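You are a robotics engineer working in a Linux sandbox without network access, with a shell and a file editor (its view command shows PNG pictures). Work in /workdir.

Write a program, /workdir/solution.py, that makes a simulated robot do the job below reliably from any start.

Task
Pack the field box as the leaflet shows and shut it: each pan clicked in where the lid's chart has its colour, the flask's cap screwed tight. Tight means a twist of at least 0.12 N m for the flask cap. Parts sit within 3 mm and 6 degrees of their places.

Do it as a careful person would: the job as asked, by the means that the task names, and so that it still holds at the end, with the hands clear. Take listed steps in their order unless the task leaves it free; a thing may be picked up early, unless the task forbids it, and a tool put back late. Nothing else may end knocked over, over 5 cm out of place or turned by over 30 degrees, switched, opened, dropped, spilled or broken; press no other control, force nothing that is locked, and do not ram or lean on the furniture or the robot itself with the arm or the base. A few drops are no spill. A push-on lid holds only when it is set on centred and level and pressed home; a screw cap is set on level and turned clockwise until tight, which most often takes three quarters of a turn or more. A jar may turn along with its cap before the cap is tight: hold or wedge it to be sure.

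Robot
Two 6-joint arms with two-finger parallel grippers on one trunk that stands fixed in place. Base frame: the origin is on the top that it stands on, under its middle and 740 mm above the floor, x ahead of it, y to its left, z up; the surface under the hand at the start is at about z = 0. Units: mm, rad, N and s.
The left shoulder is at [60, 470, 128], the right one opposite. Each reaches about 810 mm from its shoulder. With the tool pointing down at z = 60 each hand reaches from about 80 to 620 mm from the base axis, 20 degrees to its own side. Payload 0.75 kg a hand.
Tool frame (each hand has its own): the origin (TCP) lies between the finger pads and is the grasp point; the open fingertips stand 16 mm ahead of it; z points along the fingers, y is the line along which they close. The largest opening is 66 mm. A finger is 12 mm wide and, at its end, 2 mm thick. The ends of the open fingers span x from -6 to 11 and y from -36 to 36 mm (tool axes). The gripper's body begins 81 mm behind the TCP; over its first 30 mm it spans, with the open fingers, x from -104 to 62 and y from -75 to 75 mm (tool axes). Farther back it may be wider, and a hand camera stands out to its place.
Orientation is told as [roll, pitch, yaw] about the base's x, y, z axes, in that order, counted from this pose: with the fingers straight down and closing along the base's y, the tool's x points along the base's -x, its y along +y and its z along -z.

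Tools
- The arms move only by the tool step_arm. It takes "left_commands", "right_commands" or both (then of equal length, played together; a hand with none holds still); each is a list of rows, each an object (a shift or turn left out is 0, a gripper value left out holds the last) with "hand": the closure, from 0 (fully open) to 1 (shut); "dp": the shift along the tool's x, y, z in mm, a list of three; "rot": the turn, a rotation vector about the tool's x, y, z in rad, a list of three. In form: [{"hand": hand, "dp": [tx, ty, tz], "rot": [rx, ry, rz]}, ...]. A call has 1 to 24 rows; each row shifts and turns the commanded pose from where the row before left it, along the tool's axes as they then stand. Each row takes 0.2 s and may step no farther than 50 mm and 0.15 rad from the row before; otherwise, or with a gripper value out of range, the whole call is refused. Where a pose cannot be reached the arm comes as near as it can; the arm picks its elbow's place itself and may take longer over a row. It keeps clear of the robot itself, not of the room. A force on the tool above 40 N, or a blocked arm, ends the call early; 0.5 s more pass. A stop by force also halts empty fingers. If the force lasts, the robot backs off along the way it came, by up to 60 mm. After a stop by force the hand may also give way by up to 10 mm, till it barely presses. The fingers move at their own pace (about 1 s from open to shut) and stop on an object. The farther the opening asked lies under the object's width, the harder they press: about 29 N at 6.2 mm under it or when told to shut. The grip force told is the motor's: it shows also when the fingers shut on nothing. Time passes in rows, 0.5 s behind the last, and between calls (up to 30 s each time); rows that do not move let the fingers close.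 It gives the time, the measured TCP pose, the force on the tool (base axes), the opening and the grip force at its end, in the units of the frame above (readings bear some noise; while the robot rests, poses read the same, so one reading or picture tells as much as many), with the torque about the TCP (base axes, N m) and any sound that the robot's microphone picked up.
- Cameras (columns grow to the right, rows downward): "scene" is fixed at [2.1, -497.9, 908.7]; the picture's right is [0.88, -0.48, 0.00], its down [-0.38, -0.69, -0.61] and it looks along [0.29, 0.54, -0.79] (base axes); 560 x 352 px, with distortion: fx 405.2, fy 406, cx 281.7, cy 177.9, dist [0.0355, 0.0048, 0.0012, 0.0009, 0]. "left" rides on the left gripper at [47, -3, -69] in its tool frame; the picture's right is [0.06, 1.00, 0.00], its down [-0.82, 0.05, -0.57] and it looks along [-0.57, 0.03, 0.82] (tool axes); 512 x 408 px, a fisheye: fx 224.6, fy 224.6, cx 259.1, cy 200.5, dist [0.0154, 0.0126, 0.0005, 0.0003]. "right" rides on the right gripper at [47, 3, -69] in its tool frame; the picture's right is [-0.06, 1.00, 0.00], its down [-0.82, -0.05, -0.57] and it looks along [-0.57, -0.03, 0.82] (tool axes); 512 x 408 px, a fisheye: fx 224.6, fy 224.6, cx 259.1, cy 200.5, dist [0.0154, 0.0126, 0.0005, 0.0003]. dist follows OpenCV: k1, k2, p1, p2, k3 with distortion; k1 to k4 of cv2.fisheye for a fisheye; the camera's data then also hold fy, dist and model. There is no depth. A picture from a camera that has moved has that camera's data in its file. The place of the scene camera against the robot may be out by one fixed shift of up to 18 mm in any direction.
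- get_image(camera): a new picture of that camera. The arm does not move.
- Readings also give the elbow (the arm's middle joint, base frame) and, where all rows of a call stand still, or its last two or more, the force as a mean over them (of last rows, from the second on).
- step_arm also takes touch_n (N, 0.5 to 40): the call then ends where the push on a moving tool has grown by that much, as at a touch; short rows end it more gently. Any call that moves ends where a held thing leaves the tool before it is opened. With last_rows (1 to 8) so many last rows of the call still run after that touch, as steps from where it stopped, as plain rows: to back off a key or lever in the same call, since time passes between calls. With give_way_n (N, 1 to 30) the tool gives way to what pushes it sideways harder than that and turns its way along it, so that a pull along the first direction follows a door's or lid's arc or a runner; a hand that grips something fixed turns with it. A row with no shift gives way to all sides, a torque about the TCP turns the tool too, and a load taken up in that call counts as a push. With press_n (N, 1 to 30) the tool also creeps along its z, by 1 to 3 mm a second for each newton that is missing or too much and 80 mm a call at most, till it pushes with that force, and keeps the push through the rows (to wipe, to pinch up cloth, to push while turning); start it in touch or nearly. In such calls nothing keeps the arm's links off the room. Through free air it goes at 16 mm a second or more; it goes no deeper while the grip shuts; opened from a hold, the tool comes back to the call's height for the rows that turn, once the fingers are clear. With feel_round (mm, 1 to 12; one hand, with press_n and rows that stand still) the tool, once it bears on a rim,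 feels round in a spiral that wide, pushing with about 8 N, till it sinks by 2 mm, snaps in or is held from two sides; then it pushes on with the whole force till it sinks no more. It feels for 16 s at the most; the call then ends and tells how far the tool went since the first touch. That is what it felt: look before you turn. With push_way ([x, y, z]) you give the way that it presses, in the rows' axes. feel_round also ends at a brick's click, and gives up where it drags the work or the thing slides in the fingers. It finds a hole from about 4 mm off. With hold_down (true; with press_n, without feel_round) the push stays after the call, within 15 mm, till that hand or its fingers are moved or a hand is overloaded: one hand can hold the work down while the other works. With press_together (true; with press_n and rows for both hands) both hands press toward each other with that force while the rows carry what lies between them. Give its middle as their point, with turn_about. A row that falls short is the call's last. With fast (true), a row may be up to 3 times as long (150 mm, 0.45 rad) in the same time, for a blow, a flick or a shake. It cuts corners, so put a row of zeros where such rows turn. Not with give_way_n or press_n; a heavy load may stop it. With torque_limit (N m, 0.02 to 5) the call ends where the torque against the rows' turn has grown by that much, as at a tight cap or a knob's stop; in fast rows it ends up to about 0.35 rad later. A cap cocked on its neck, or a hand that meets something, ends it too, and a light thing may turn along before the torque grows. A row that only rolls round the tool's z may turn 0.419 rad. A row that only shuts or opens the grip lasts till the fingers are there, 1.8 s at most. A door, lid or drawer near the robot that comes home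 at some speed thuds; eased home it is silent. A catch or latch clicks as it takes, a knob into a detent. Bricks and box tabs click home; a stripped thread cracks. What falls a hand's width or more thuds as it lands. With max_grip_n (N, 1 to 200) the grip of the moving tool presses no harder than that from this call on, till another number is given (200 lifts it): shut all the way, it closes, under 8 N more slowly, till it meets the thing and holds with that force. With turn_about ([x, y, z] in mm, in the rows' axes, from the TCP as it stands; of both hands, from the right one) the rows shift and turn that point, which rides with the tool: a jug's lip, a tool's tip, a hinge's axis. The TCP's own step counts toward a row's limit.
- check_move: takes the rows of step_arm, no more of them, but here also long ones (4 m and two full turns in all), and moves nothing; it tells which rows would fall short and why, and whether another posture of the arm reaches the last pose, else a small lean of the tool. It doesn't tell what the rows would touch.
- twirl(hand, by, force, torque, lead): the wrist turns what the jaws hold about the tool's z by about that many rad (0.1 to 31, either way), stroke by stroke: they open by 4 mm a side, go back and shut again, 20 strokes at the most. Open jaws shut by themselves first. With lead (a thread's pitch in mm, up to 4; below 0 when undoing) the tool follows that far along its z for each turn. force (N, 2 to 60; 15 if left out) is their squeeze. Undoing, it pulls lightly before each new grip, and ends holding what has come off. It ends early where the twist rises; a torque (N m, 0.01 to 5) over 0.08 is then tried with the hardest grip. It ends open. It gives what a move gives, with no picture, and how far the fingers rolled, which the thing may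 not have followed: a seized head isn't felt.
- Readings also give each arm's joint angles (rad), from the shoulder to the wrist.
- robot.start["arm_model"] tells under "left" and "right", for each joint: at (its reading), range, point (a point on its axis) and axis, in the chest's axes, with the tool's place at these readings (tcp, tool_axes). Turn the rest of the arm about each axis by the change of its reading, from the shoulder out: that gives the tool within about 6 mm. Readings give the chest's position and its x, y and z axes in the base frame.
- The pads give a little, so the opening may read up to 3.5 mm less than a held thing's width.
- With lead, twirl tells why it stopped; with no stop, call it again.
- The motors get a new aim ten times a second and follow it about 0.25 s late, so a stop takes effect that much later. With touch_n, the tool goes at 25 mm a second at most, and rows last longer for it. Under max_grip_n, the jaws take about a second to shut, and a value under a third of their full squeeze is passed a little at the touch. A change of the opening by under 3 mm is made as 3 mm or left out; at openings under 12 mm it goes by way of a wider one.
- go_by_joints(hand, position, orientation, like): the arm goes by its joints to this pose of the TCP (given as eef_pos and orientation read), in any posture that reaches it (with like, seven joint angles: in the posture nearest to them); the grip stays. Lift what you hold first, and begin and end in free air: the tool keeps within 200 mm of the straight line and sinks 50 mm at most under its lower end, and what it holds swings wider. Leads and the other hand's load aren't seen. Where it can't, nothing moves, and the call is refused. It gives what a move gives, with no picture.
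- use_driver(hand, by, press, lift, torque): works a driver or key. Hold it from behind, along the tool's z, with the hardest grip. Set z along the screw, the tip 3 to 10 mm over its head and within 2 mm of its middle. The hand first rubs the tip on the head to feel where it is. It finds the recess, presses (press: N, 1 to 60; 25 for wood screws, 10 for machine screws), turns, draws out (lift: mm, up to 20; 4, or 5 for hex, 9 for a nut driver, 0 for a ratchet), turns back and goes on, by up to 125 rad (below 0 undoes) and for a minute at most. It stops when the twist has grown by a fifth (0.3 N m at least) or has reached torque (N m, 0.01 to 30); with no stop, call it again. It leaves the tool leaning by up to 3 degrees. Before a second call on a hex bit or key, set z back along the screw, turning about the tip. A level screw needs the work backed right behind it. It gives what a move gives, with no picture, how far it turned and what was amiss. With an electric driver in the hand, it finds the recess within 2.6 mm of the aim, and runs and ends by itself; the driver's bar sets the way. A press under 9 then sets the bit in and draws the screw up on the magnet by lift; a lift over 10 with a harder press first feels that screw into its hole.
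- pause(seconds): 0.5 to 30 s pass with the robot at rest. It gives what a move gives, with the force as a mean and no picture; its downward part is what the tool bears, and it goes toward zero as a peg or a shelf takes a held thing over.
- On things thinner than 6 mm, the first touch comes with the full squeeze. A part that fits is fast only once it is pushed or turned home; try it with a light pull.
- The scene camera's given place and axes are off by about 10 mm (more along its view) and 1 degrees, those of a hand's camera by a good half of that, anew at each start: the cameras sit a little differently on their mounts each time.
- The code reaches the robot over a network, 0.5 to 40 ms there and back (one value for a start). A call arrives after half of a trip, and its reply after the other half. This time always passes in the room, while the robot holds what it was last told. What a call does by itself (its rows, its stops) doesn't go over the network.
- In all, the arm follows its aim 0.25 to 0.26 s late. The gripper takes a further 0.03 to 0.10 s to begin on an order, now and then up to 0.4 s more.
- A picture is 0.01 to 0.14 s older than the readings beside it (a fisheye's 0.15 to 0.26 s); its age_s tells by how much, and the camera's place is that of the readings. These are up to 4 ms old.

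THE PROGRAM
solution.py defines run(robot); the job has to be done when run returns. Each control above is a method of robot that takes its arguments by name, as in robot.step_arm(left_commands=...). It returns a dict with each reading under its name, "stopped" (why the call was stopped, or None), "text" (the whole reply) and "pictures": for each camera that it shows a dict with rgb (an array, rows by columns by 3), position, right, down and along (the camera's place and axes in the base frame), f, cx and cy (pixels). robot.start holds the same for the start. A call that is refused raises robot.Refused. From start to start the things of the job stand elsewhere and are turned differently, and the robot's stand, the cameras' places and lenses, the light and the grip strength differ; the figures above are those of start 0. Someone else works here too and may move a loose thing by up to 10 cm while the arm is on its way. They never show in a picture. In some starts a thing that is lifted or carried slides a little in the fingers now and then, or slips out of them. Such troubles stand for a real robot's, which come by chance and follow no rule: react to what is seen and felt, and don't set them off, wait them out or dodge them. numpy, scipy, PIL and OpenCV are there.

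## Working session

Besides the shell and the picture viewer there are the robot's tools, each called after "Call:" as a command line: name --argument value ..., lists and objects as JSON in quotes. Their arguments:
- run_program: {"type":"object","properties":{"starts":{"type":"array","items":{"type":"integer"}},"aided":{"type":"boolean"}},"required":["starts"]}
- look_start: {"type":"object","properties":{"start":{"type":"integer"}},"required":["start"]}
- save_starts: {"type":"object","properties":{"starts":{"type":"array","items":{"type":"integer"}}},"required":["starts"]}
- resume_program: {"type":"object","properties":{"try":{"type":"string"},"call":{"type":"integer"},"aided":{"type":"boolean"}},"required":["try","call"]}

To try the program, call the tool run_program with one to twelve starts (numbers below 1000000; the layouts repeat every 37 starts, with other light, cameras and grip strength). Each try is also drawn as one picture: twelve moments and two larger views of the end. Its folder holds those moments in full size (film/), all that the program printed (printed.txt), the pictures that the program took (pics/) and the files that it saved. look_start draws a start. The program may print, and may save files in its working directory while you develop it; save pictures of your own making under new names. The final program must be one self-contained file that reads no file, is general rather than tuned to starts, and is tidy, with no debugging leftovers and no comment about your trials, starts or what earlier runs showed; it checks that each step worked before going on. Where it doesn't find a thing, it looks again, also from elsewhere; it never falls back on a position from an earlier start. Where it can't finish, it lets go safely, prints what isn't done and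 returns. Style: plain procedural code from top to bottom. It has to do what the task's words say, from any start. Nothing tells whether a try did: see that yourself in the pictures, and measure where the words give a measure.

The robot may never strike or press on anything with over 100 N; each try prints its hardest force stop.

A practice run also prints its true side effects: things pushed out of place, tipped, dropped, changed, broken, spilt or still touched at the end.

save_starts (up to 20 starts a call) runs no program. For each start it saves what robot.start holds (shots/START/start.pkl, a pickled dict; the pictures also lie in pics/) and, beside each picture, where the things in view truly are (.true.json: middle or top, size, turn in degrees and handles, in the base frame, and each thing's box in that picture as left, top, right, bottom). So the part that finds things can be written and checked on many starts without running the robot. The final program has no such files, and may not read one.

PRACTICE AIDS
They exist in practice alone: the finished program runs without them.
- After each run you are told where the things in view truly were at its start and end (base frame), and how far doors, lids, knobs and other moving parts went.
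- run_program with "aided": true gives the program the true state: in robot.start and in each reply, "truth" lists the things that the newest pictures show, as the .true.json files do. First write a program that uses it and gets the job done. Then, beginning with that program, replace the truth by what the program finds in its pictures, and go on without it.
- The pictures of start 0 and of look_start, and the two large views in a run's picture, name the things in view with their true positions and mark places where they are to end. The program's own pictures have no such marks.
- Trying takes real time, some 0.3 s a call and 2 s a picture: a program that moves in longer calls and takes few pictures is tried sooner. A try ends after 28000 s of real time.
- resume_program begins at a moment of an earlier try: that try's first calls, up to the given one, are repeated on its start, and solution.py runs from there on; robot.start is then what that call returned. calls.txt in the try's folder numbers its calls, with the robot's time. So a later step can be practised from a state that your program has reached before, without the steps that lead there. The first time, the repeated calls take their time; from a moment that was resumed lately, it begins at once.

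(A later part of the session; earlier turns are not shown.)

View /workdir/tmp/sheet0.png

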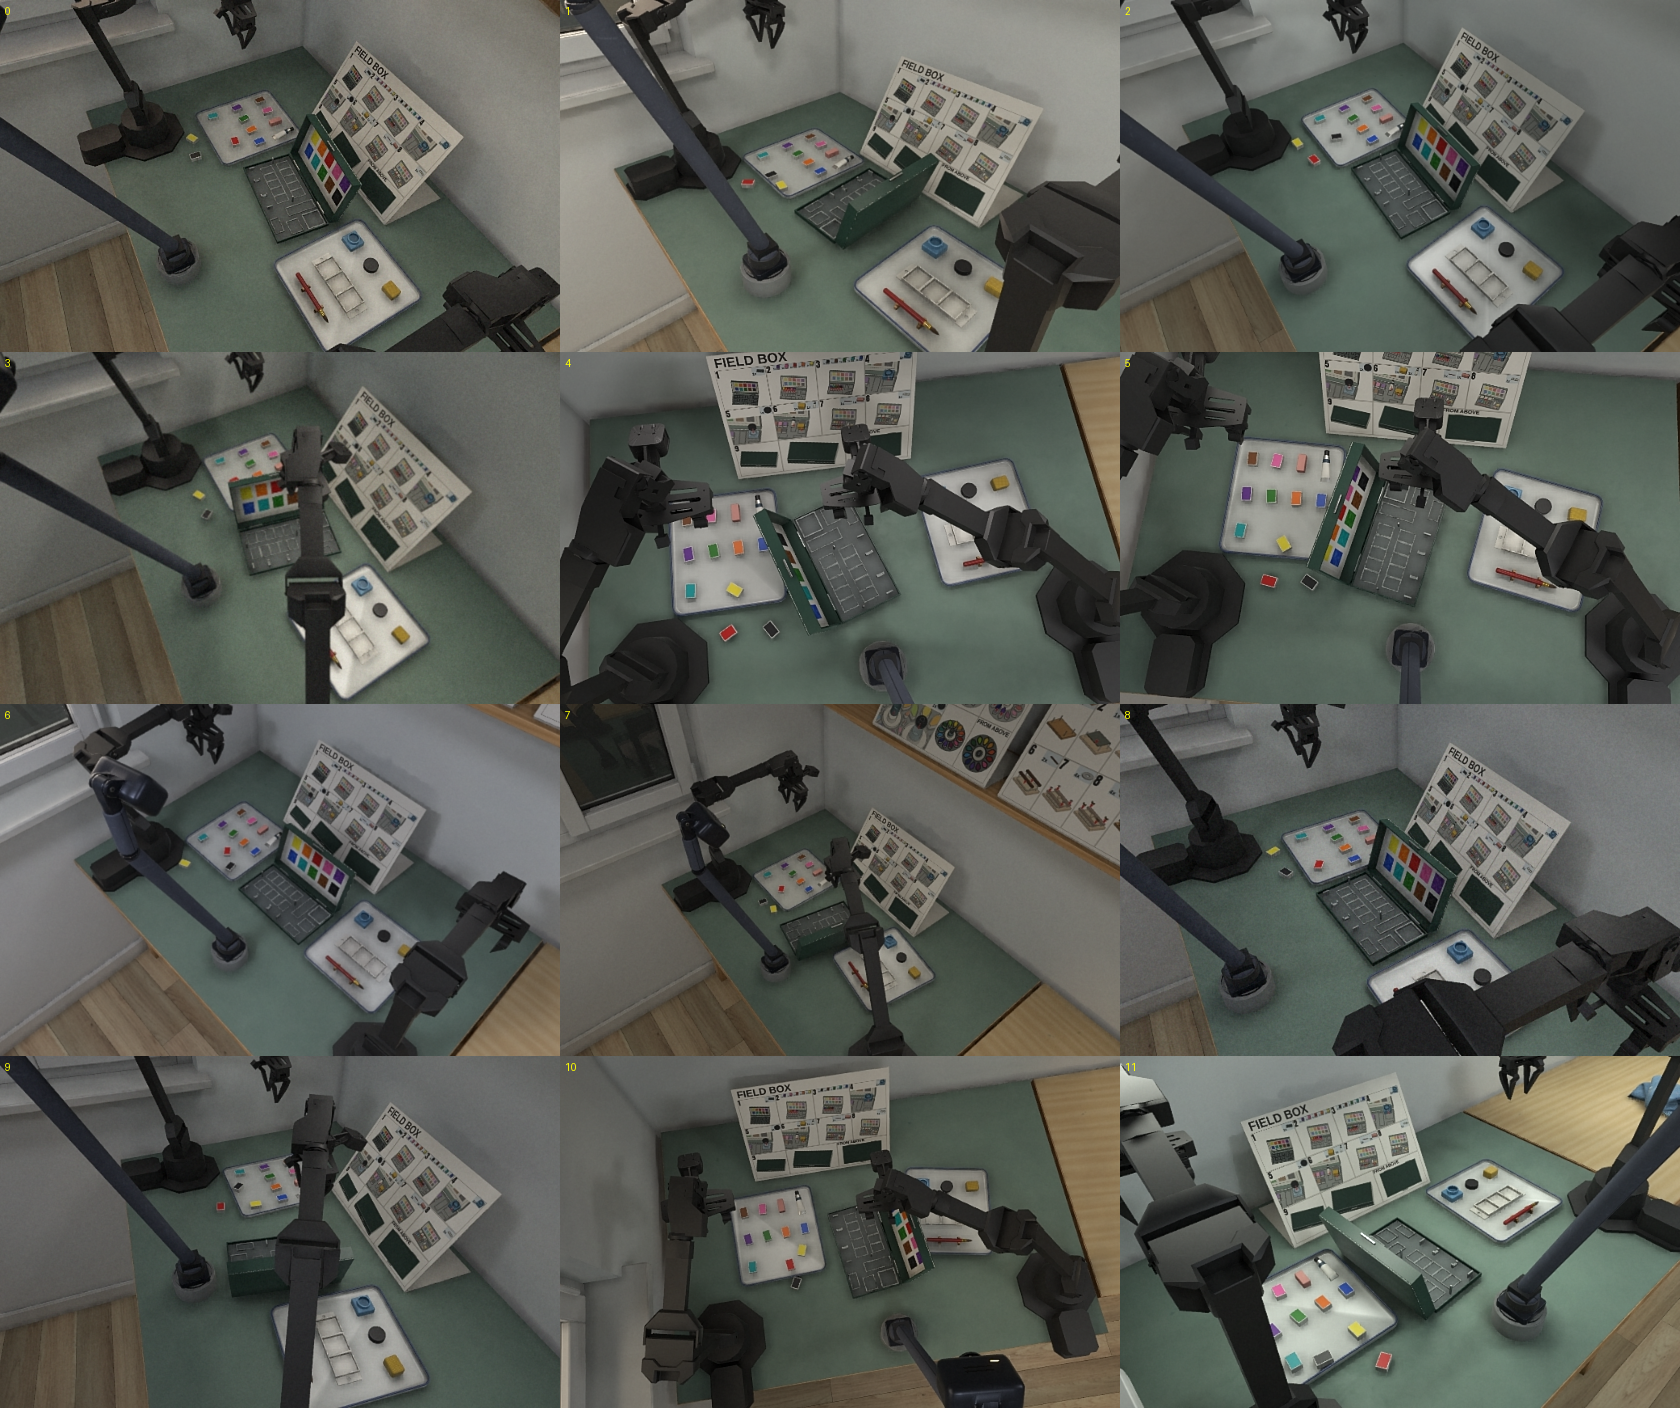

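View /workdir/tmp/sheet1.png

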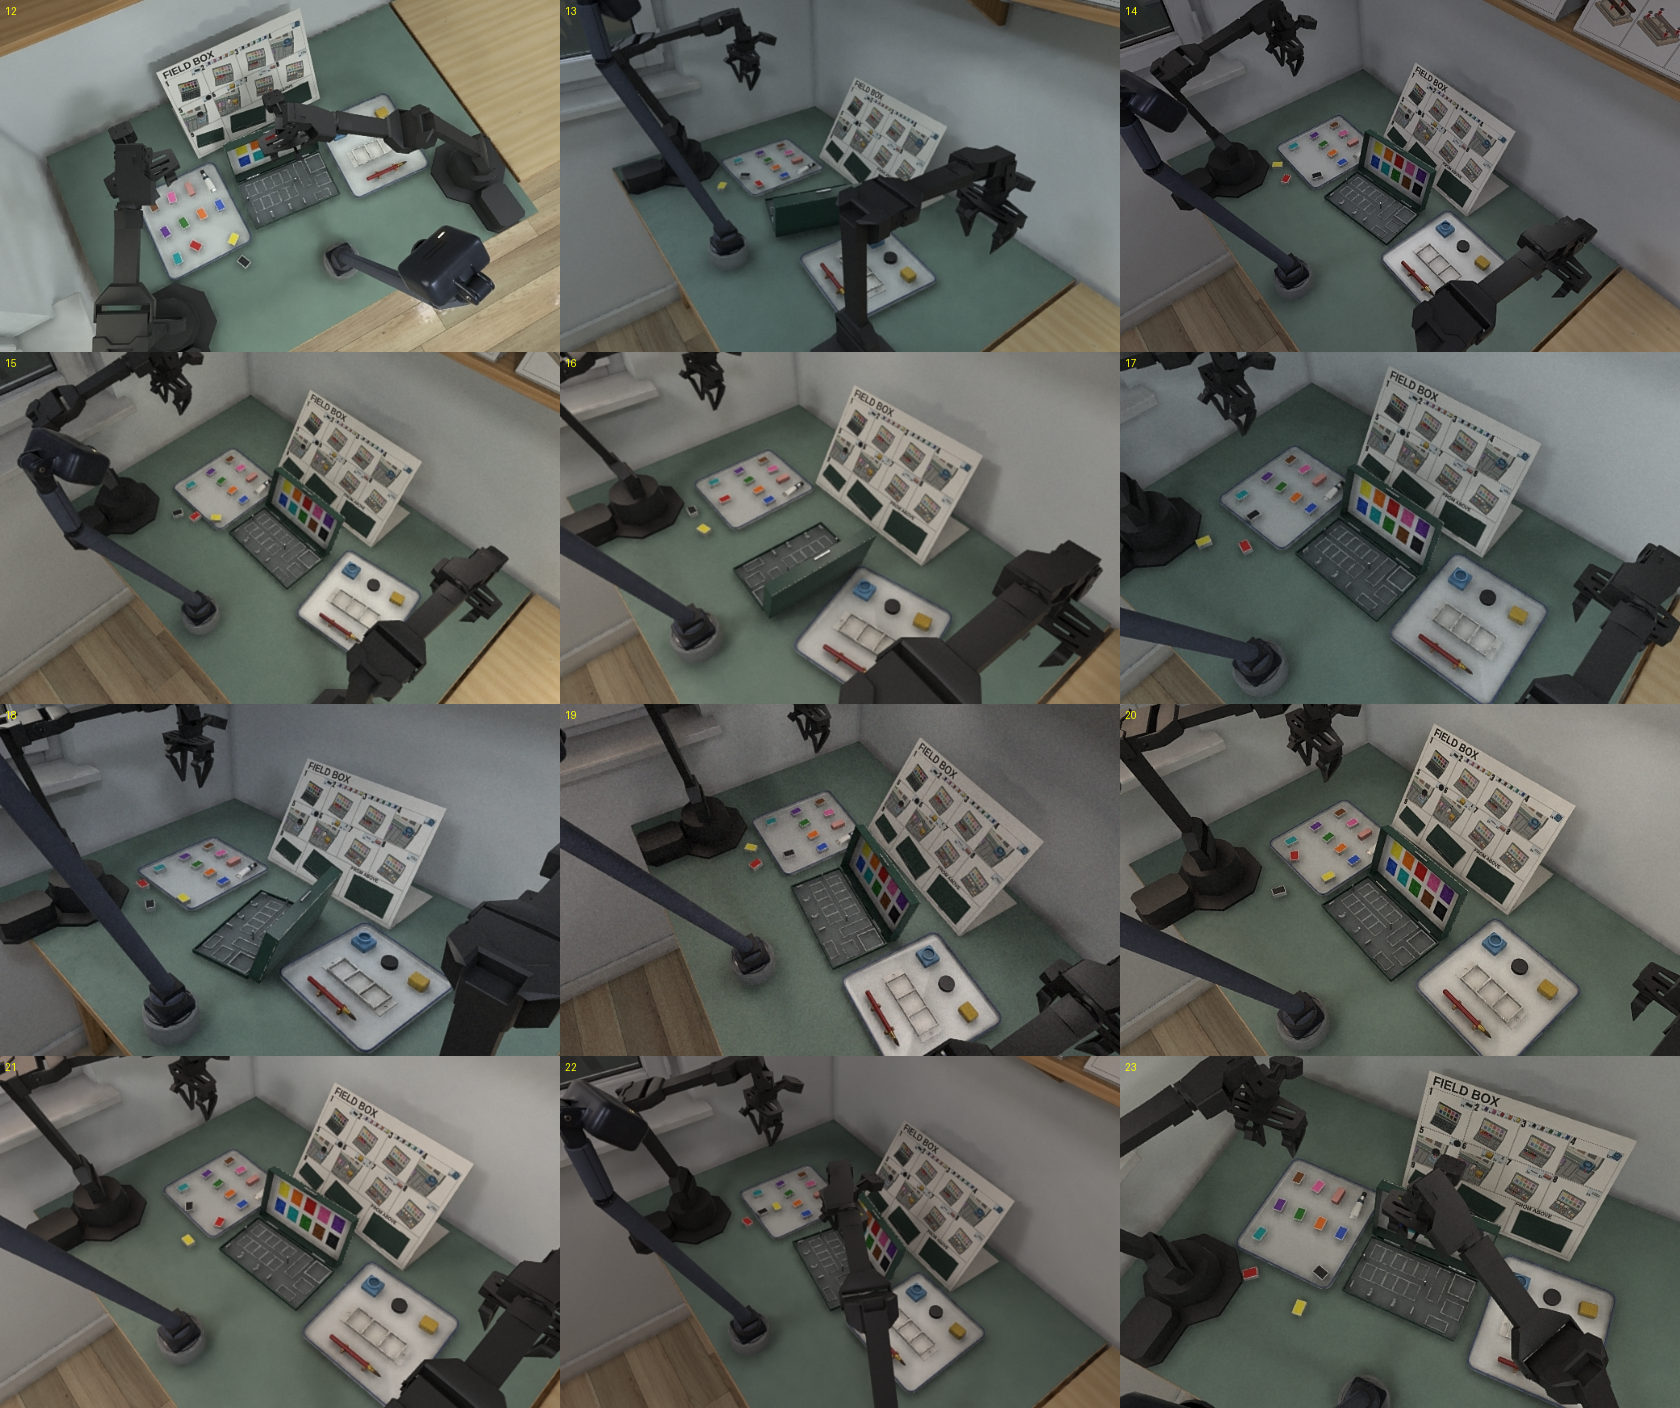

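View /workdir/tmp/sheet2.png

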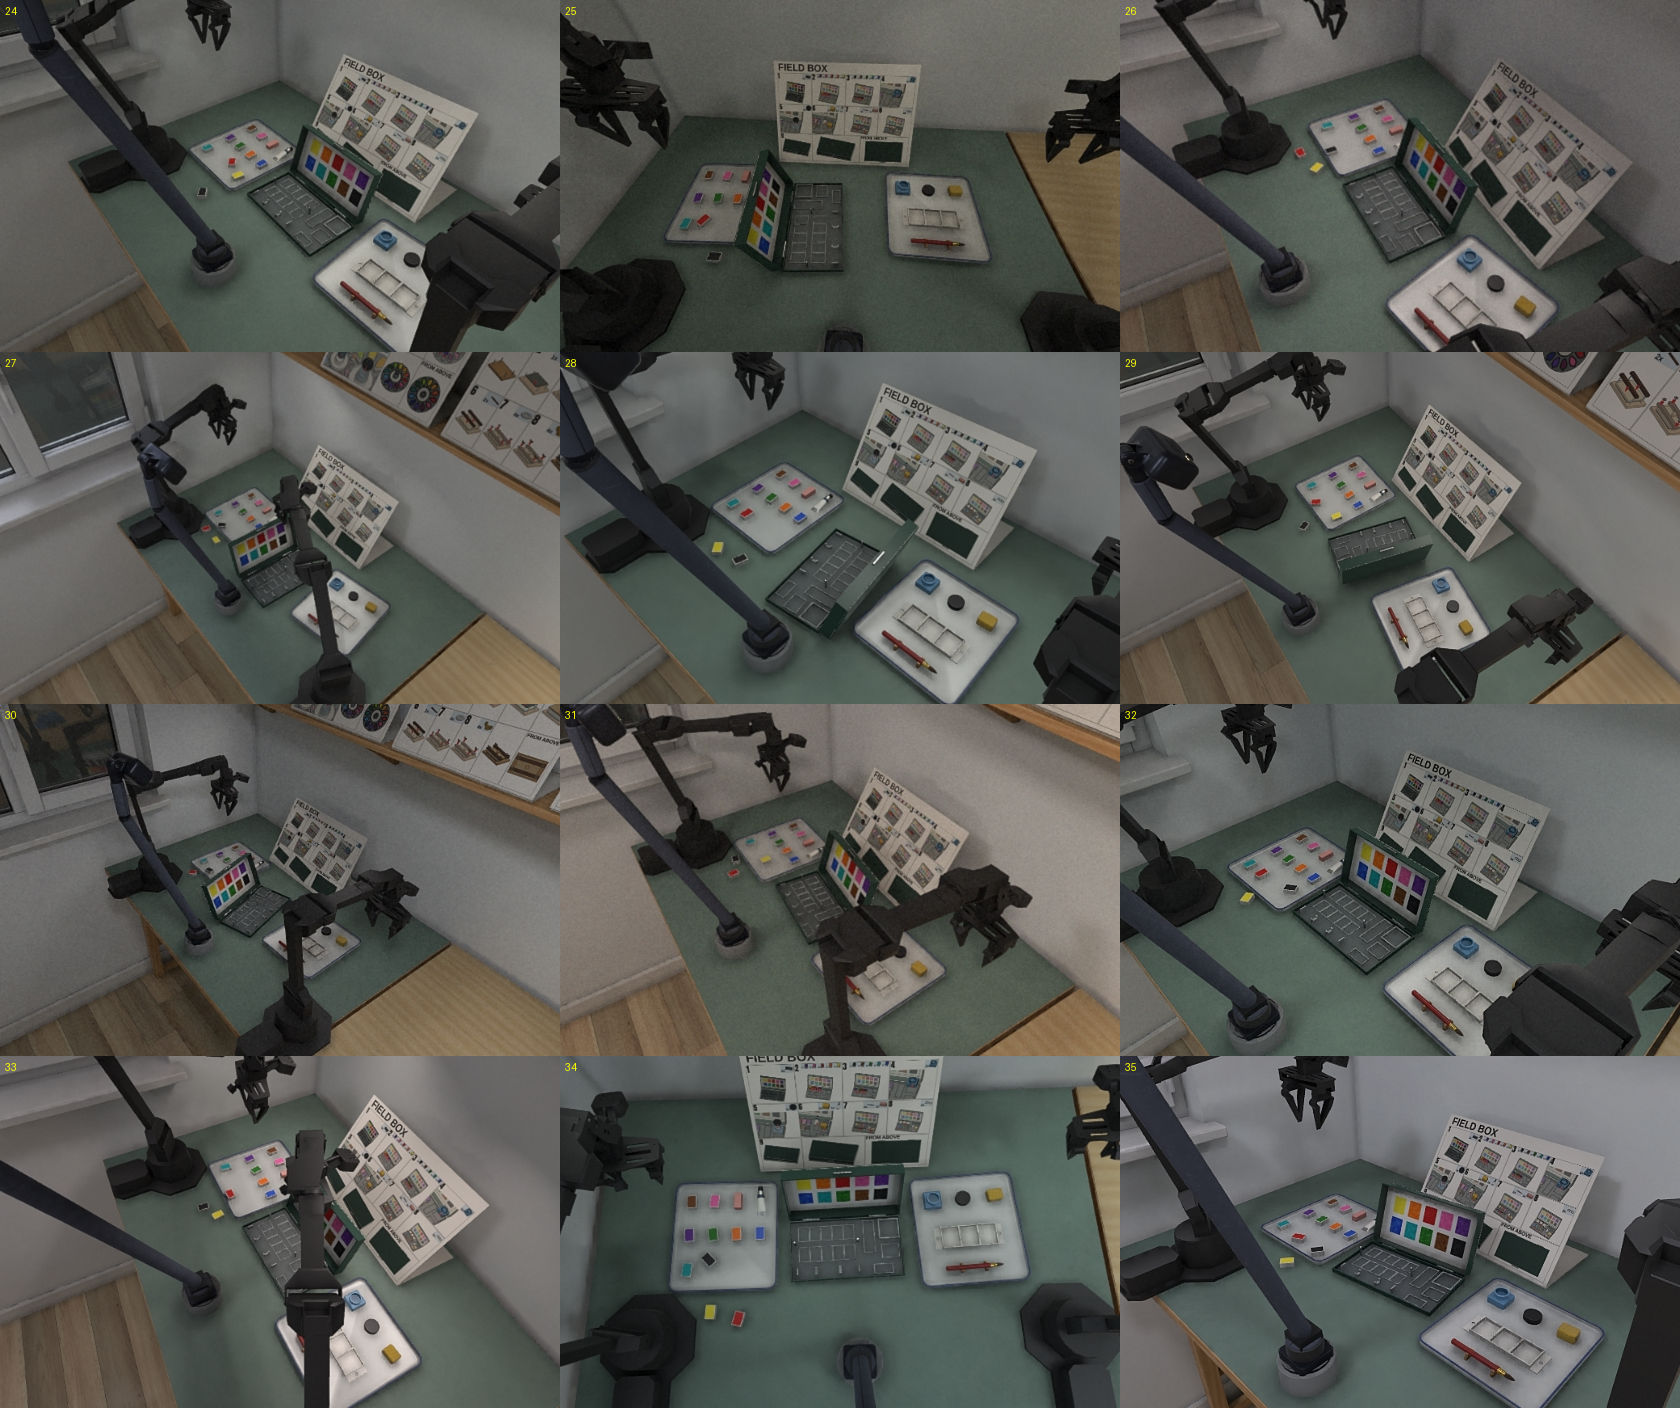

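```bash
cd /workdir; cat > lib0.py <<'EOF'
import numpy as np, cv2, pickle, json
from scipy.spatial.transform import Rotation as Rot
def rays(p, uv):
    uv=np.asarray(uv,float).reshape(-1,1,2)
    K=np.array([[p['f'],0,p['cx']],[0,p['fy'],p['cy']],[0,0,1.]])
    d=np.array(p['dist'],float)
    n=cv2.fisheye.undistortPoints(uv,K,d) if p['model']=='fisheye' else cv2.undistortPoints(uv,K,d)
    n=n.reshape(-1,2)
    R=np.array([p['right'],p['down'],p['along']],float)
    return np.c_[n,np.ones(len(n))]@R
def onz(p,uv,z=0):
    r=rays(p,uv); o=np.array(p['position'],float)
    return o+r*((z-o[2])/r[:,2])[:,None]
def proj(p,X):
    R=np.array([p['right'],p['down'],p['along']],float)
    c=(np.asarray(X,float).reshape(-1,3)-np.array(p['position']))@R.T
    K=np.array([[p['f'],0,p['cx']],[0,p['fy'],p['cy']],[0,0,1.]])
    d=np.array(p['dist'],float)
    if p['model']=='fisheye':
        r=np.hypot(c[:,0],c[:,1])+1e-9; th=np.arctan2(r,c[:,2])
        td=th*(1+d[0]*th**2+d[1]*th**4+d[2]*th**6+d[3]*th**8)
        return np.c_[p['cx']+p['f']*td*c[:,0]/r,p['cy']+p['fy']*td*c[:,1]/r]
    return cv2.projectPoints(c,np.zeros(3),np.zeros(3),K,d)[0].reshape(-1,2)
def start(n): return pickle.load(open(f'shots/{n}/start.pkl','rb'))
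EOF
python3 -c "
from lib0 import *
p=start(25)['pictures']['scene']
print(p['position'])
print(onz(p,[(219,162),(350,167)]))
for z in (200,250,300): print(onz(p,[(214,61),(361,65)],z))
for n in range(37):
    print(n,start(n)['pictures']['scene']['position'],start(n)['pictures']['scene']['f'],start(n)['pictures']['left']['f'],start(n)['pictures']['left']['rgb'].shape,start(n)['pictures']['scene']['rgb'].shape)
"
```

```text
[-62.2   8.3 638.6]
[[ 521.41999812  267.38262712    0.        ]
 [ 535.52872419 -165.23424625    0.        ]]
[[ 802.58015054  314.08358946  200.        ]
 [ 815.95262435 -183.19813364  200.        ]]
[[ 703.99600205  279.22453913  250.        ]
 [ 715.84402604 -161.36752105  250.        ]]
[[ 605.41185356  244.3654888   300.        ]
 [ 615.73542773 -139.53690846  300.        ]]
0 [   2.1 -497.9  908.7] 405.2 224.6 (408, 512, 3) (352, 560, 3)
1 [-254.1 -572.9  679.4] 420.9 224.6 (408, 512, 3) (352, 560, 3)
2 [ -68.4 -504.1  880.4] 424.0 224.6 (408, 512, 3) (352, 560, 3)
3 [  17.2 -429.2  888.7] 361.8 224.6 (408, 512, 3) (352, 560, 3)
4 [  10.1   96.8 1010.2] 467.7 224.6 (408, 512, 3) (352, 560, 3)
5 [  29.3   20.2 1019. ] 467.7 224.6 (408, 512, 3) (352, 560, 3)
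6 [-338.1 -540.  1183.3] 467.7 224.6 (408, 512, 3) (352, 560, 3)
7 [-410.1 -821.8 1369.3] 467.7 224.6 (408, 512, 3) (352, 560, 3)
8 [  -6.5 -637.9  796.9] 459.6 224.6 (408, 512, 3) (352, 560, 3)
9 [  -3.8 -598.4  739.2] 376.3 224.6 (408, 512, 3) (352, 560, 3)
10 [ -54.2  165.  1331.9] 467.7 224.6 (408, 512, 3) (352, 560, 3)
11 [-268.   531.2  729.8] 452.1 224.6 (408, 512, 3) (352, 560, 3)
12 [-107.2  250.2 1311.9] 467.7 224.6 (408, 512, 3) (352, 560, 3)
13 [-305.2 -904.   881.7] 467.7 224.6 (408, 512, 3) (352, 560, 3)
14 [-197.  -661.8 1129.5] 467.7 224.6 (408, 512, 3) (352, 560, 3)
15 [-221.  -554.3 1176. ] 467.7 224.6 (408, 512, 3) (352, 560, 3)
16 [ -67.8 -545.   835.9] 427.5 224.6 (408, 512, 3) (352, 560, 3)
17 [ -84.4 -402.1  918.7] 457.4 224.6 (408, 512, 3) (352, 560, 3)
18 [-280.7 -520.2  721.9] 467.7 224.6 (408, 512, 3) (352, 560, 3)
19 [ -39.  -487.4  923.6] 414.5 224.6 (408, 512, 3) (352, 560, 3)
20 [-120.7 -403.7  925.5] 457.2 224.6 (408, 512, 3) (352, 560, 3)
21 [-109.7 -447.2  882.2] 425.7 224.6 (408, 512, 3) (352, 560, 3)
22 [-180.8 -631.6 1057.1] 467.7 224.6 (408, 512, 3) (352, 560, 3)
23 [ -51.5 -125.6  971.9] 467.7 224.6 (408, 512, 3) (352, 560, 3)
24 [-233.6 -526.4  768.3] 406.0 224.6 (408, 512, 3) (352, 560, 3)
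25 [-62.2   8.3 638.6] 262.9 224.6 (408, 512, 3) (352, 560, 3)
26 [ -33.5 -570.5  851.4] 452.2 224.6 (408, 512, 3) (352, 560, 3)
27 [-441.7 -851.4 1379.3] 467.7 224.6 (408, 512, 3) (352, 560, 3)
28 [-234.2 -447.6  839.9] 467.7 224.6 (408, 512, 3) (352, 560, 3)
29 [-116.  -655.  1202.9] 467.7 224.6 (408, 512, 3) (352, 560, 3)
30 [ -498.6 -1127.3  1178.6] 467.7 224.6 (408, 512, 3) (352, 560, 3)
31 [-187.9 -875.2 1009.2] 467.7 224.6 (408, 512, 3) (352, 560, 3)
32 [-161.8 -541.7  782. ] 467.7 224.6 (408, 512, 3) (352, 560, 3)
33 [  23.4 -425.9  871.4] 350.2 224.6 (408, 512, 3) (352, 560, 3)
34 [ -11.6   15.5 1044.9] 443.8 224.6 (408, 512, 3) (352, 560, 3)
35 [-317.5 -530.   645.8] 467.7 224.6 (408, 512, 3) (352, 560, 3)
36 [ -68.8 -553.5  834.1] 467.7 224.6 (408, 512, 3) (352, 560, 3)
```

```bash
cd /workdir; cat > base0.py <<'EOF'
import numpy as np, pickle, time
from scipy.spatial.transform import Rotation as Rot
R0=np.diag([-1.,1,-1])
def Rof(o): return Rot.from_euler('xyz',o).as_matrix()@R0
def rpy(R): return Rot.from_matrix(R@R0).as_euler('xyz')
S={}
def init(robot):
    S['robot']=robot; S['r']=robot.start; S['n']=0; S['log']=[]
    for h in ('left','right'):
        S[h]=[np.array(robot.start[h+'_eef_pos'],float),Rof(robot.start[h+'_orientation'])]
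def meas(h):
    r=S['r']; return np.array(r[h+'_eef_pos'],float),Rof(r[h+'_orientation'])
def show(h,tag=''):
    r=S['r']; print(tag,'t',r['time'],'pos',r[h+'_eef_pos'],'ori',r[h+'_orientation'],'F',r[h+'_wrist_force'],'T',r[h+'_torque'],'w',r[h+'_width'],r[h+'_gripper_force'],'stop',r['stopped'],'| cmd',S[h][0].round(1),rpy(S[h][1]).round(3))
def step(h,rows,**k):
    S['r']=S['robot'].step_arm(**{h+'_commands':rows},**k); return S['r']
def rows_to(p0,Ra,p1,Rb,ms=40,mr=0.14,hand=None):
    rv=Rot.from_matrix(Ra.T@Rb).as_rotvec()
    n=max(1,int(np.ceil(max(np.linalg.norm(p1-p0)/ms,np.linalg.norm(rv)/mr))))
    rows=[];R=Ra
    for i in range(n):
        d={'dp':(R.T@(p1-p0)/n).tolist(),'rot':(rv/n).tolist()}
        if hand is not None: d['hand']=hand
        rows.append(d); R=R@Rot.from_rotvec(rv/n).as_matrix()
    return rows
def go(h,p,R=None,frommeas=False,ms=40,hand=None,**k):
    p0,Ra=meas(h) if frommeas else S[h]
    if R is None: R=S[h][1]
    rows=rows_to(p0,Ra,np.array(p,float),R,ms,hand=hand)
    for i in range(0,len(rows),24): step(h,rows[i:i+24],**k)
    S[h]=[np.array(p,float),R]
    return S['r']
def snap(c,name=None):
    r=S['robot'].get_image(camera=c)
    p=r['pictures'][c]
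    d={k:v for k,v in S['r'].items() if k!='pictures'}
    pickle.dump({'pic':p,'r':d,'truth':r.get('truth')},open((name or 'snap%03d'%S['n'])+'.pkl','wb')); S['n']+=1
    return p
EOF
cat > exp1.py <<'EOF'
def run(robot):
    init(robot)
    h='right'
    r=step(h,[{}]); print(r['text']); print(r.keys()); show(h)
    for i in range(3): step(h,[{}]); show(h)
    go(h,[395,-400,260]); show(h)
    for i in range(3): step(h,[{}]); show(h)
    go(h,[400,-100,300]); show(h)
    for i in range(2): step(h,[{}]); show(h)
    r=robot.get_image(camera='right'); print(r['text'],r.keys())
    for y,z in [(-100,300),(-40,300),(50,300),(130,300)]:
        go(h,[500,y,z],Rof([0,-0.5,0])); show(h); snap(h)
    for y in (130,50,-40,-100):
        go(h,[555,y,270],Rof([0,-0.5,0])); show(h); snap(h)
    for y in (-100,-40,50):
        go(h,[510,y,195],Rof([0,-0.5,0])); show(h); snap(h)
EOF
cat base0.py exp1.py > solution.py
```

```text
(no output)
```

Call:
run_program --starts '[25]' --aided true

```text
start 25: the program ran to its end; ended at 21 s after 34 calls; force stops 0; side effects: none; picture: runs/004_start25/film.png
truly, at the start (base frame, mm): field box middle [293.0, 95.0, 16.0], turned 5.0 degrees; white gouache tube middle [434.0, 278.0, 12.0], turned -85.0 degrees; water flask middle [425.0, -145.0, 18.0], turned -90.0 degrees; pocket sponge middle [425.0, -295.0, 15.0], turned -85.0 degrees; pink eraser middle [432.0, 333.0, 12.0], turned 2.0 degrees; pocket brush middle [255.0, -220.0, 18.0], turned -90.0 degrees; mixing insert middle [330.0, -220.0, 10.0], turned -90.0 degrees; lemon pan middle [287.0, 267.0, 11.0], turned -129.0 degrees; tangerine pan middle [348.0, 330.0, 11.0], turned -84.0 degrees; vermilion pan middle [273.0, 397.0, 11.0],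 turned 61.0 degrees; opera pan middle [430.0, 389.0, 11.0], turned -94.0 degrees; mauve pan middle [344.0, 442.0, 11.0], turned -82.0 degrees; azure pan middle [350.0, 274.0, 11.0], turned -87.0 degrees; lagoon pan middle [260.0, 438.0, 11.0], turned -92.0 degrees; leaf green pan middle [346.0, 386.0, 11.0], turned -80.0 degrees; earth brown pan middle [428.0, 445.0, 11.0], turned -85.0 degrees
truly, at the end (base frame, mm): field box middle [293.0, 95.0, 16.0], turned 5.0 degrees; white gouache tube middle [434.0, 278.0, 12.0], turned -85.0 degrees; water flask middle [425.0, -145.0, 18.0], turned -90.0 degrees; pocket sponge middle [425.0, -295.0, 15.0], turned -85.0 degrees; pink eraser middle [432.0, 333.0, 12.0], turned 2.0 degrees; pocket brush middle [255.0, -220.0, 18.0], turned -90.0 degrees; mixing insert middle [330.0, -220.0, 10.0], turned -90.0 degrees; lemon pan middle [287.0, 267.0, 11.0], turned -129.0 degrees; tangerine pan middle [348.0, 330.0, 11.0], turned -84.0 degrees; vermilion pan middle [273.0, 397.0, 11.0], turned 61.0 degrees; opera pan middle [430.0, 389.0, 11.0], turned -94.0 degrees; mauve pan middle [344.0, 442.0, 11.0], turned -82.0 degrees; azure pan middle [350.0, 274.0, 11.0], turned -87.0 degrees; lagoon pan middle [260.0, 438.0, 11.0], turned -92.0 degrees; leaf green pan middle [346.0, 386.0, 11.0], turned -80.0 degrees; earth brown pan middle [428.0, 445.0, 11.0], turned -85.0 degrees
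5] T [0.01, -0.08, 0.02] w 65.9 0.0 stop None | cmd [ 395. -400.  260.] [-0.002  0.016  0.004]
 t 8.5 pos [400.1, -131.9, 293.3] ori [-0.012, 0.011, 0.006] F [-3.1, -3.5, -1.0] T [0.07, -0.14, 0.01] w 65.9 0.0 stop None | cmd [ 400. -100.  300.] [-0.002  0.016  0.004]
 t 9.3 pos [400.3, -131.7, 293.0] ori [-0.012, 0.011, 0.006] F [-2.4, -3.1, -0.9] T [0.08, -0.08, -0.01] w 65.9 0.0 stop None | cmd [ 400. -100.  300.] [-0.002  0.016  0.004]
 t 10.0 pos [400.3, -131.7, 293.0] ori [-0.012, 0.011, 0.006] F [-3.0, -2.0, -0.8] T [0.11, -0.07, 0.05] w 65.9 0.1 stop None | cmd [ 400. -100.  300.] [-0.002  0.016  0.004]
taken dict_keys(['stopped', 'text', 'taken', 'truth', 'pictures'])
 t 11.5 pos [500.2, -127.8, 281.8] ori [-0.028, -0.483, 0.017] F [7.4, 9.1, 4.5] T [0.02, 0.11, 0.01] w 65.9 0.1 stop None | cmd [ 500. -100.  300.] [ 0.  -0.5  0. ]
 t 12.3 pos [497.4, -104.1, 291.4] ori [-0.014, -0.501, 0.01] F [-2.4, -3.0, -0.7] T [0.03, -0.03, 0.02] w 65.9 0.1 stop None | cmd [500. -40. 300.] [ 0.  -0.5  0. ]
 t 13.1 pos [498.3, -103.6, 291.8] ori [-0.012, -0.504, 0.003] F [-0.6, -1.3, 0.2] T [0.07, -0.05, 0.05] w 65.9 0.0 stop None | cmd [500.  50. 300.] [ 0.  -0.5  0. ]
 t 13.9 pos [498.1, -102.5, 290.7] ori [-0.012, -0.504, 0.005] F [-0.1, -1.3, 0.4] T [0.1, -0.08, 0.05] w 65.9 0.0 stop None | cmd [500. 130. 300.] [ 0.  -0.5  0. ]
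 t 14.6 pos [503.3, -102.4, 287.0] ori [-0.005, -0.506, 0.002] F [-1.1, 0.0, 0.1] T [-0.08, 0.08, -0.05] w 65.9 0.1 stop None | cmd [555. 130. 270.] [ 0.  -0.5  0. ]
 t 15.8 pos [508.4, -183.3, 277.4] ori [-0.017, -0.492, 0.0] F [5.6, 3.5, 2.6] T [-0.08, 0.03, -0.05] w 65.9 0.1 stop None | cmd [555.  50. 270.] [ 0.  -0.5  0. ]
 t 17.0 pos [506.7, -273.6, 279.1] ori [-0.01, -0.492, 0.002] F [5.0, 3.9, 3.5] T [-0.1, 0.04, -0.04] w 65.9 0.1 stop None | cmd [555. -40. 270.] [ 0.  -0.5  0. ]
 t 18.0 pos [507.4, -333.8, 279.8] ori [-0.007, -0.49, 0.0] F [5.2, 2.9, 2.6] T [-0.11, 0.09, -0.02] w 65.9 0.0 stop None | cmd [ 555. -100.  270.] [ 0.  -0.5  0. ]
 t 19.2 pos [462.3, -335.1, 206.9] ori [-0.004, -0.49, 0.0] F [5.0, 2.6, 1.5] T [0.0, 0.06, 0.0] w 65.9 0.0 stop None | cmd [ 510. -100.  195.] [ 0.  -0.5  0. ]
 t 20.2 pos [458.0, -276.3, 208.8] ori [-0.002, -0.499, 0.004] F [-3.1, -1.5, -1.6] T [0.07, -0.03, 0.03] w 65.9 0.0 stop None | cmd [510. -40. 195.] [ 0.  -0.5  0. ]
 t 21.3 pos [458.4, -186.8, 208.8] ori [-0.006, -0.501, 0.007] F [-3.3, -2.9, -1.7] T [0.09, 0.02, 0.04] w 65.9 0.2 stop None | cmd [510.  50. 195.] [ 0.  -0.5  0. ]
```

```bash
cd /workdir; ls runs/004_start25 runs/004_start25/*/ ; head -c 4000 runs/004_start25/printed.txt; cat runs/004_start25/calls.txt | head
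```

```text
runs/004_start25:
calls.txt
film
film.png
pics
printed.txt
snap000.pkl
snap001.pkl
snap002.pkl
snap003.pkl
snap004.pkl
snap005.pkl
snap006.pkl
snap007.pkl
snap008.pkl
snap009.pkl
snap010.pkl
solution.py

runs/004_start25/film/:
00_0s.png
01_0s.png
02_6s.png
03_6s.png
04_6s.png
05_11s.png
06_11s.png
07_17s.png
08_17s.png
09_17s.png
10_21s.png
11_21s.png

runs/004_start25/pics/:
000_left.json
000_left.png
000_right.json
000_right.png
000_scene.json
000_scene.png
013_right.json
013_right.png
016_right.json
016_right.png
018_right.json
018_right.png
020_right.json
020_right.png
022_right.json
022_right.png
024_right.json
024_right.png
026_right.json
026_right.png
029_right.json
029_right.png
031_right.json
031_right.png
033_right.json
033_right.png
035_right.json
035_right.png
037_right.json
037_right.png
time: 0.8
left_eef_pos: [268.1, 386.6, 307.6]
left_orientation: [0.004, 0.011, 0.0]
left_wrist_force: [0.0, -0.2, -0.1]
left_mean force: [0.18, -0.27, 0.22]
left_torque: [0.03, -0.01, 0.03]
left_width: 65.9
left_gripper_force: 0.1
left_joint angles: [0.38, -0.403, 0.0, 1.703, 0.002, 1.852, 0.38]
left_elbow: [2.0, 492.9, 426.8]
right_eef_pos: [395.4, -469.6, 203.4]
right_orientation: [-0.002, 0.016, 0.004]
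right_wrist_force: [0.5, -0.2, 1.3]
right_mean force: [0.53, -0.18, 0.33]
right_torque: [0.01, 0.07, 0.02]
right_width: 65.9
right_gripper_force: 0.0
right_joint angles: [0.002, -0.065, 0.0, 1.731, -0.002, 1.492, -0.002]
right_elbow: [100.2, -470.1, 431.1]
right joints allow a turn about the tool's z of: [2.967, -2.967]
chest position: [0.1, 0.1, 127.9]
chest axes: [[1.0, 0.0, 0.0], [0.0, 1.0, 0.0], [0.0, 0.0, 1.0]]
head pan, tilt: [0.084, 0.874]
dict_keys(['stopped', 'text', 'time', 'left_eef_pos', 'left_orientation', 'left_wrist_force', 'left_mean force', 'left_torque', 'left_width', 'left_gripper_force', 'left_joint angles', 'left_elbow', 'right_eef_pos', 'right_orientation', 'right_wrist_force', 'right_mean force', 'right_torque', 'right_width', 'right_gripper_force', 'right_joint angles', 'right_elbow', "right joints allow a turn about the tool's z of", 'chest position', 'chest axes', 'head pan, tilt', 'truth', 'pictures'])
 t 0.8 pos [395.4, -469.6, 203.4] ori [-0.002, 0.016, 0.004] F [0.5, -0.2, 1.3] T [0.01, 0.07, 0.02] w 65.9 0.0 stop None | cmd [ 395.4 -469.6  203.4] [-0.002  0.016  0.004]
 t 1.5 pos [395.4, -469.6, 203.4] ori [-0.002, 0.016, 0.004] F [1.1, 0.5, 1.4] T [-0.04, 0.09, -0.05] w 65.9 0.0 stop None | cmd [ 395.4 -469.6  203.4] [-0.002  0.016  0.004]
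 t 2.2 pos [395.4, -469.6, 203.4] ori [-0.002, 0.016, 0.004] F [0.3, -0.9, 1.5] T [-0.03, 0.01, -0.01] w 65.9 0.0 stop None | cmd [ 395.4 -469.6  203.4] [-0.002  0.016  0.004]
 t 3.0 pos [395.4, -469.6, 203.4] ori [-0.002, 0.016, 0.004] F [1.1, 0.3, 0.8] T [-0.06, 0.04, 0.04] w 65.9 0.0 stop None | cmd [ 395.4 -469.6  203.4] [-0.002  0.016  0.004]
 t 4.1 pos [393.2, -400.8, 258.9] ori [-0.005, 0.014, 0.005] F [-4.0, -1.4, -3.0] T [-0.02, -0.09, 0.02] w 65.9 0.0 stop None | cmd [ 395. -400.  260.] [-0.002  0.016  0.004]
 t 4.8 pos [393.3, -400.8, 259.3] ori [-0.005, 0.014, 0.005] F [-3.8, -1.1, -2.8] T [0.0, -0.11, 0.03] w 65.9 0.0 stop None | cmd [ 395. -400.  260.] [-0.002  0.016  0.004]
 t 5.6 pos [393.4, -400.7, 259.4] ori [-0.005, 0.014, 0.005] F [-4.1, -0.1, -3.4] T [0.0, -0.13, 0.0] w 65.9 0.0 stop None | cmd [ 395. -400.  260.] [-0.002  0.016  0.004]
 t 6.3 pos [393.3, -400.5, 259.5] ori [-0.005, 0.014, 0.005] F [-3.9, -1.1, -2.5] T [0.01, -0.08, 0.02] w 65.9 0.0 stop None | cmd [ 395. -400.  260.] [-0.002  0.016  0.004]
 t 8.5 pos [400.1, -131.9, 293.3] ori [-0.012, 0.011, 0.006] F [-3.1, -3.5, -1.0] T [0.07, -0.14, 0.01] w 65.9 0.0 stop None | cmd [ 400. -100.  300.] [-0.002  0.016  0.004]
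 t 9.3 pos [400.3, -131.7, 293.0] ori [-0.012, 0.011, 0.006] F [-2.4, -3.1, -0.9] T [0.08, -0.08, -0.01] w 65.9 0.0 stop None | cmd [ 400. -100.  300.] [-0.002  0.016  0.004]
 t 10.0 pos [400.3, -131.7, 293.0] ori [-0.012, 0.011, 0.006] F [-3.0, -2.0, -0.8] T [0.11, -0.07, 0.05] w 65.9 0.1 stop None | cmd [ 400. -100.  300.] [-0.002  0.016  0.004]
taken dict_keys(['stopped', 'text', 'taken', 'truth', 'pictures'])
 t 11.5 pos [500.2, -127.8, 281.8] ori [-0.028, -0.483, 0.017] F [7.4, 9.1, 4.5] T [0.02, 0.11, 0.01] w 65.9 0.1 stop None | cmd [ 500. -100.  300.] [ 0.  -0.5  0. ]
 t 12.3 pos [497.4, -104.1, 291.4] ori [-0.014, -0.501, 0.01] F [-2.4, -3.0, -0.7] T [0.03, -0.03, 0.02] w 65.9 0.1 stop None | cmd [500. -40. 300.] [ 0.  -0.5  0. ]
 t 13.1 pos [498.3, -103.6, 291.8] ori [-0.012, -0.504, 0.003] F [-0.6, -1.3, 0.2] T [0.07, -0.05, 0.05] w 65.9 0.0 stop None | cmd [500.  50. 300.] [ 0.  -0.5  0. ]
 t 13.9 pos [498.1, -102.5, 290.7] ori [-0.012, -0.504, 0.005] F [-0.1, -1.3, 0.4] T [0.1, -0.08, 0.05] w 65.9 0.0 stop None | cmd [500. 130. 300.] [ 0.  -0.5  0. ]
 1 0.8 s step_arm
2 1.5 s step_arm
3 2.2 s step_arm
4 3.0 s step_arm
5 4.1 s step_arm
6 4.8 s step_arm
7 5.6 s step_arm
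8 6.3 s step_arm
9 8.5 s step_arm
10 9.3 s step_arm
```

View /workdir/runs/004_start25/film.png

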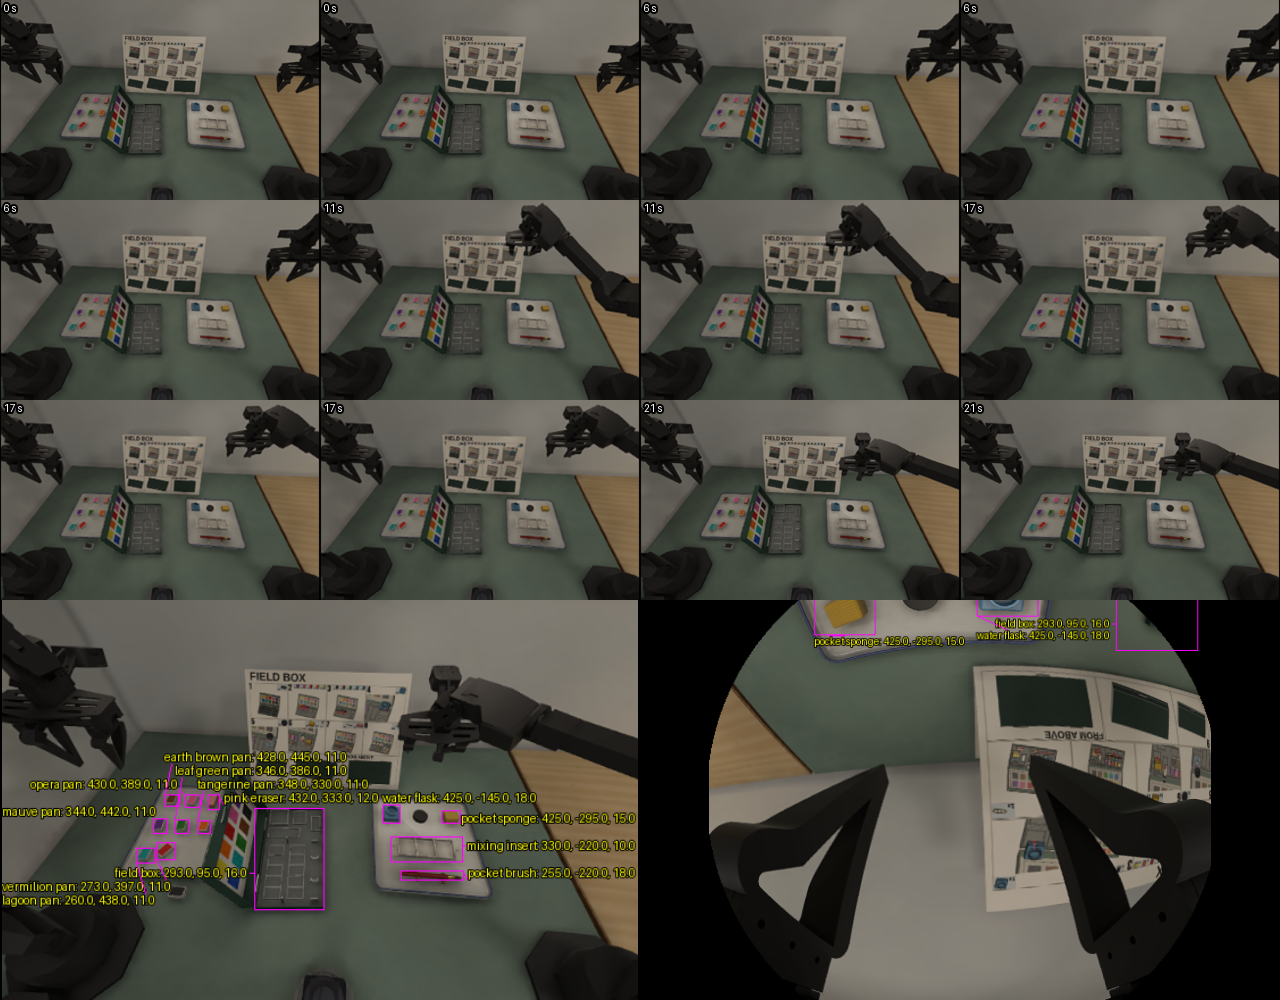

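```bash
cd /workdir; python3 -c "
from lib0 import *
p=start(28)['pictures']['scene']
print(onz(p,[(283,136),(415,216)]))
for z in (240,250,260,270,280): print(onz(p,[(322,31),(477,96)],z))
p=start(25)['pictures']['scene']
q=pickle.load(open('runs/004_start25/snap010.pkl','rb'))['pic']
from PIL import Image
Image.fromarray(q['rgb']).save('tmp/a.png')
def tri(p,a,q,b):
    r1=rays(p,[a])[0];r2=rays(q,[b])[0]
    t=np.linalg.lstsq(np.c_[r1,-r2],q['position']-p['position'],rcond=None)[0]
    return p['position']+t[0]*r1,q['position']+t[1]*r2
s=512/502
print(tri(p,(361,65),q,((987-709)*s,(911-600)*s)))
print(tri(p,(350,167),q,((974-709)*s,(667-600)*s)))
"
```

```text
[[ 4.49437015e+02  2.30619933e+02  0.00000000e+00]
 [ 4.66444577e+02 -1.80708980e+02  1.13686838e-13]]
[[ 608.33957569  250.40970784  240.        ]
 [ 634.39108224 -163.52883158  240.        ]]
[[ 594.29490865  238.77427347  250.        ]
 [ 619.91215105 -168.26414027  250.        ]]
[[ 580.25024161  227.1388391   260.        ]
 [ 605.43321986 -172.99944896  260.        ]]
[[ 566.20557457  215.50340473  270.        ]
 [ 590.95428867 -177.73475766  270.        ]]
[[ 552.16090753  203.86797036  280.        ]
 [ 576.47535747 -182.47006635  280.        ]]
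(array([ 696.02046488, -157.04461082,  259.90102823]), array([ 696.27458703, -167.93422058,  265.16436151]))
(array([ 539.17121743, -166.2917449 ,   -3.8915583 ]), array([ 533.72865785, -172.24811232,   -7.36719323]))
```

```bash
cd /workdir; cat > exp1.py <<'EOF'
def run(robot):
    init(robot)
    yaw=0.045
    Rz=Rot.from_euler('z',yaw).as_matrix()
    O=np.array([457,25,0.]); up=Rz@[0.5,0,0.866]; n=Rz@[0.866,0,-0.5]; lf=Rz@[0,1,0]
    R=Rof([0,-1.047,yaw])
    for h,cols,home in (('left',[160,105,52],[400,400,300]),('right',[-160,-105,-52,0],[400,-400,300])):
        go(h,home,R)
        for s,cs in ((265,cols),(175,cols[::-1])):
            for c in cs:
                go(h,O+up*s+lf*c-n*42,R); step(h,[{}]); show(h); snap(h,f'L_{s}_{c}')
        for c in cols[:1]:
            go(h,O+up*130+lf*c-n*80,R); step(h,[{}]); show(h); snap(h,f'L_130_{c}')
        go(h,O+up*265+lf*cols[0]-n*80,R)
        go(h,home,R)
EOF
cat base0.py exp1.py > solution.py
```

```text
(no output)
```

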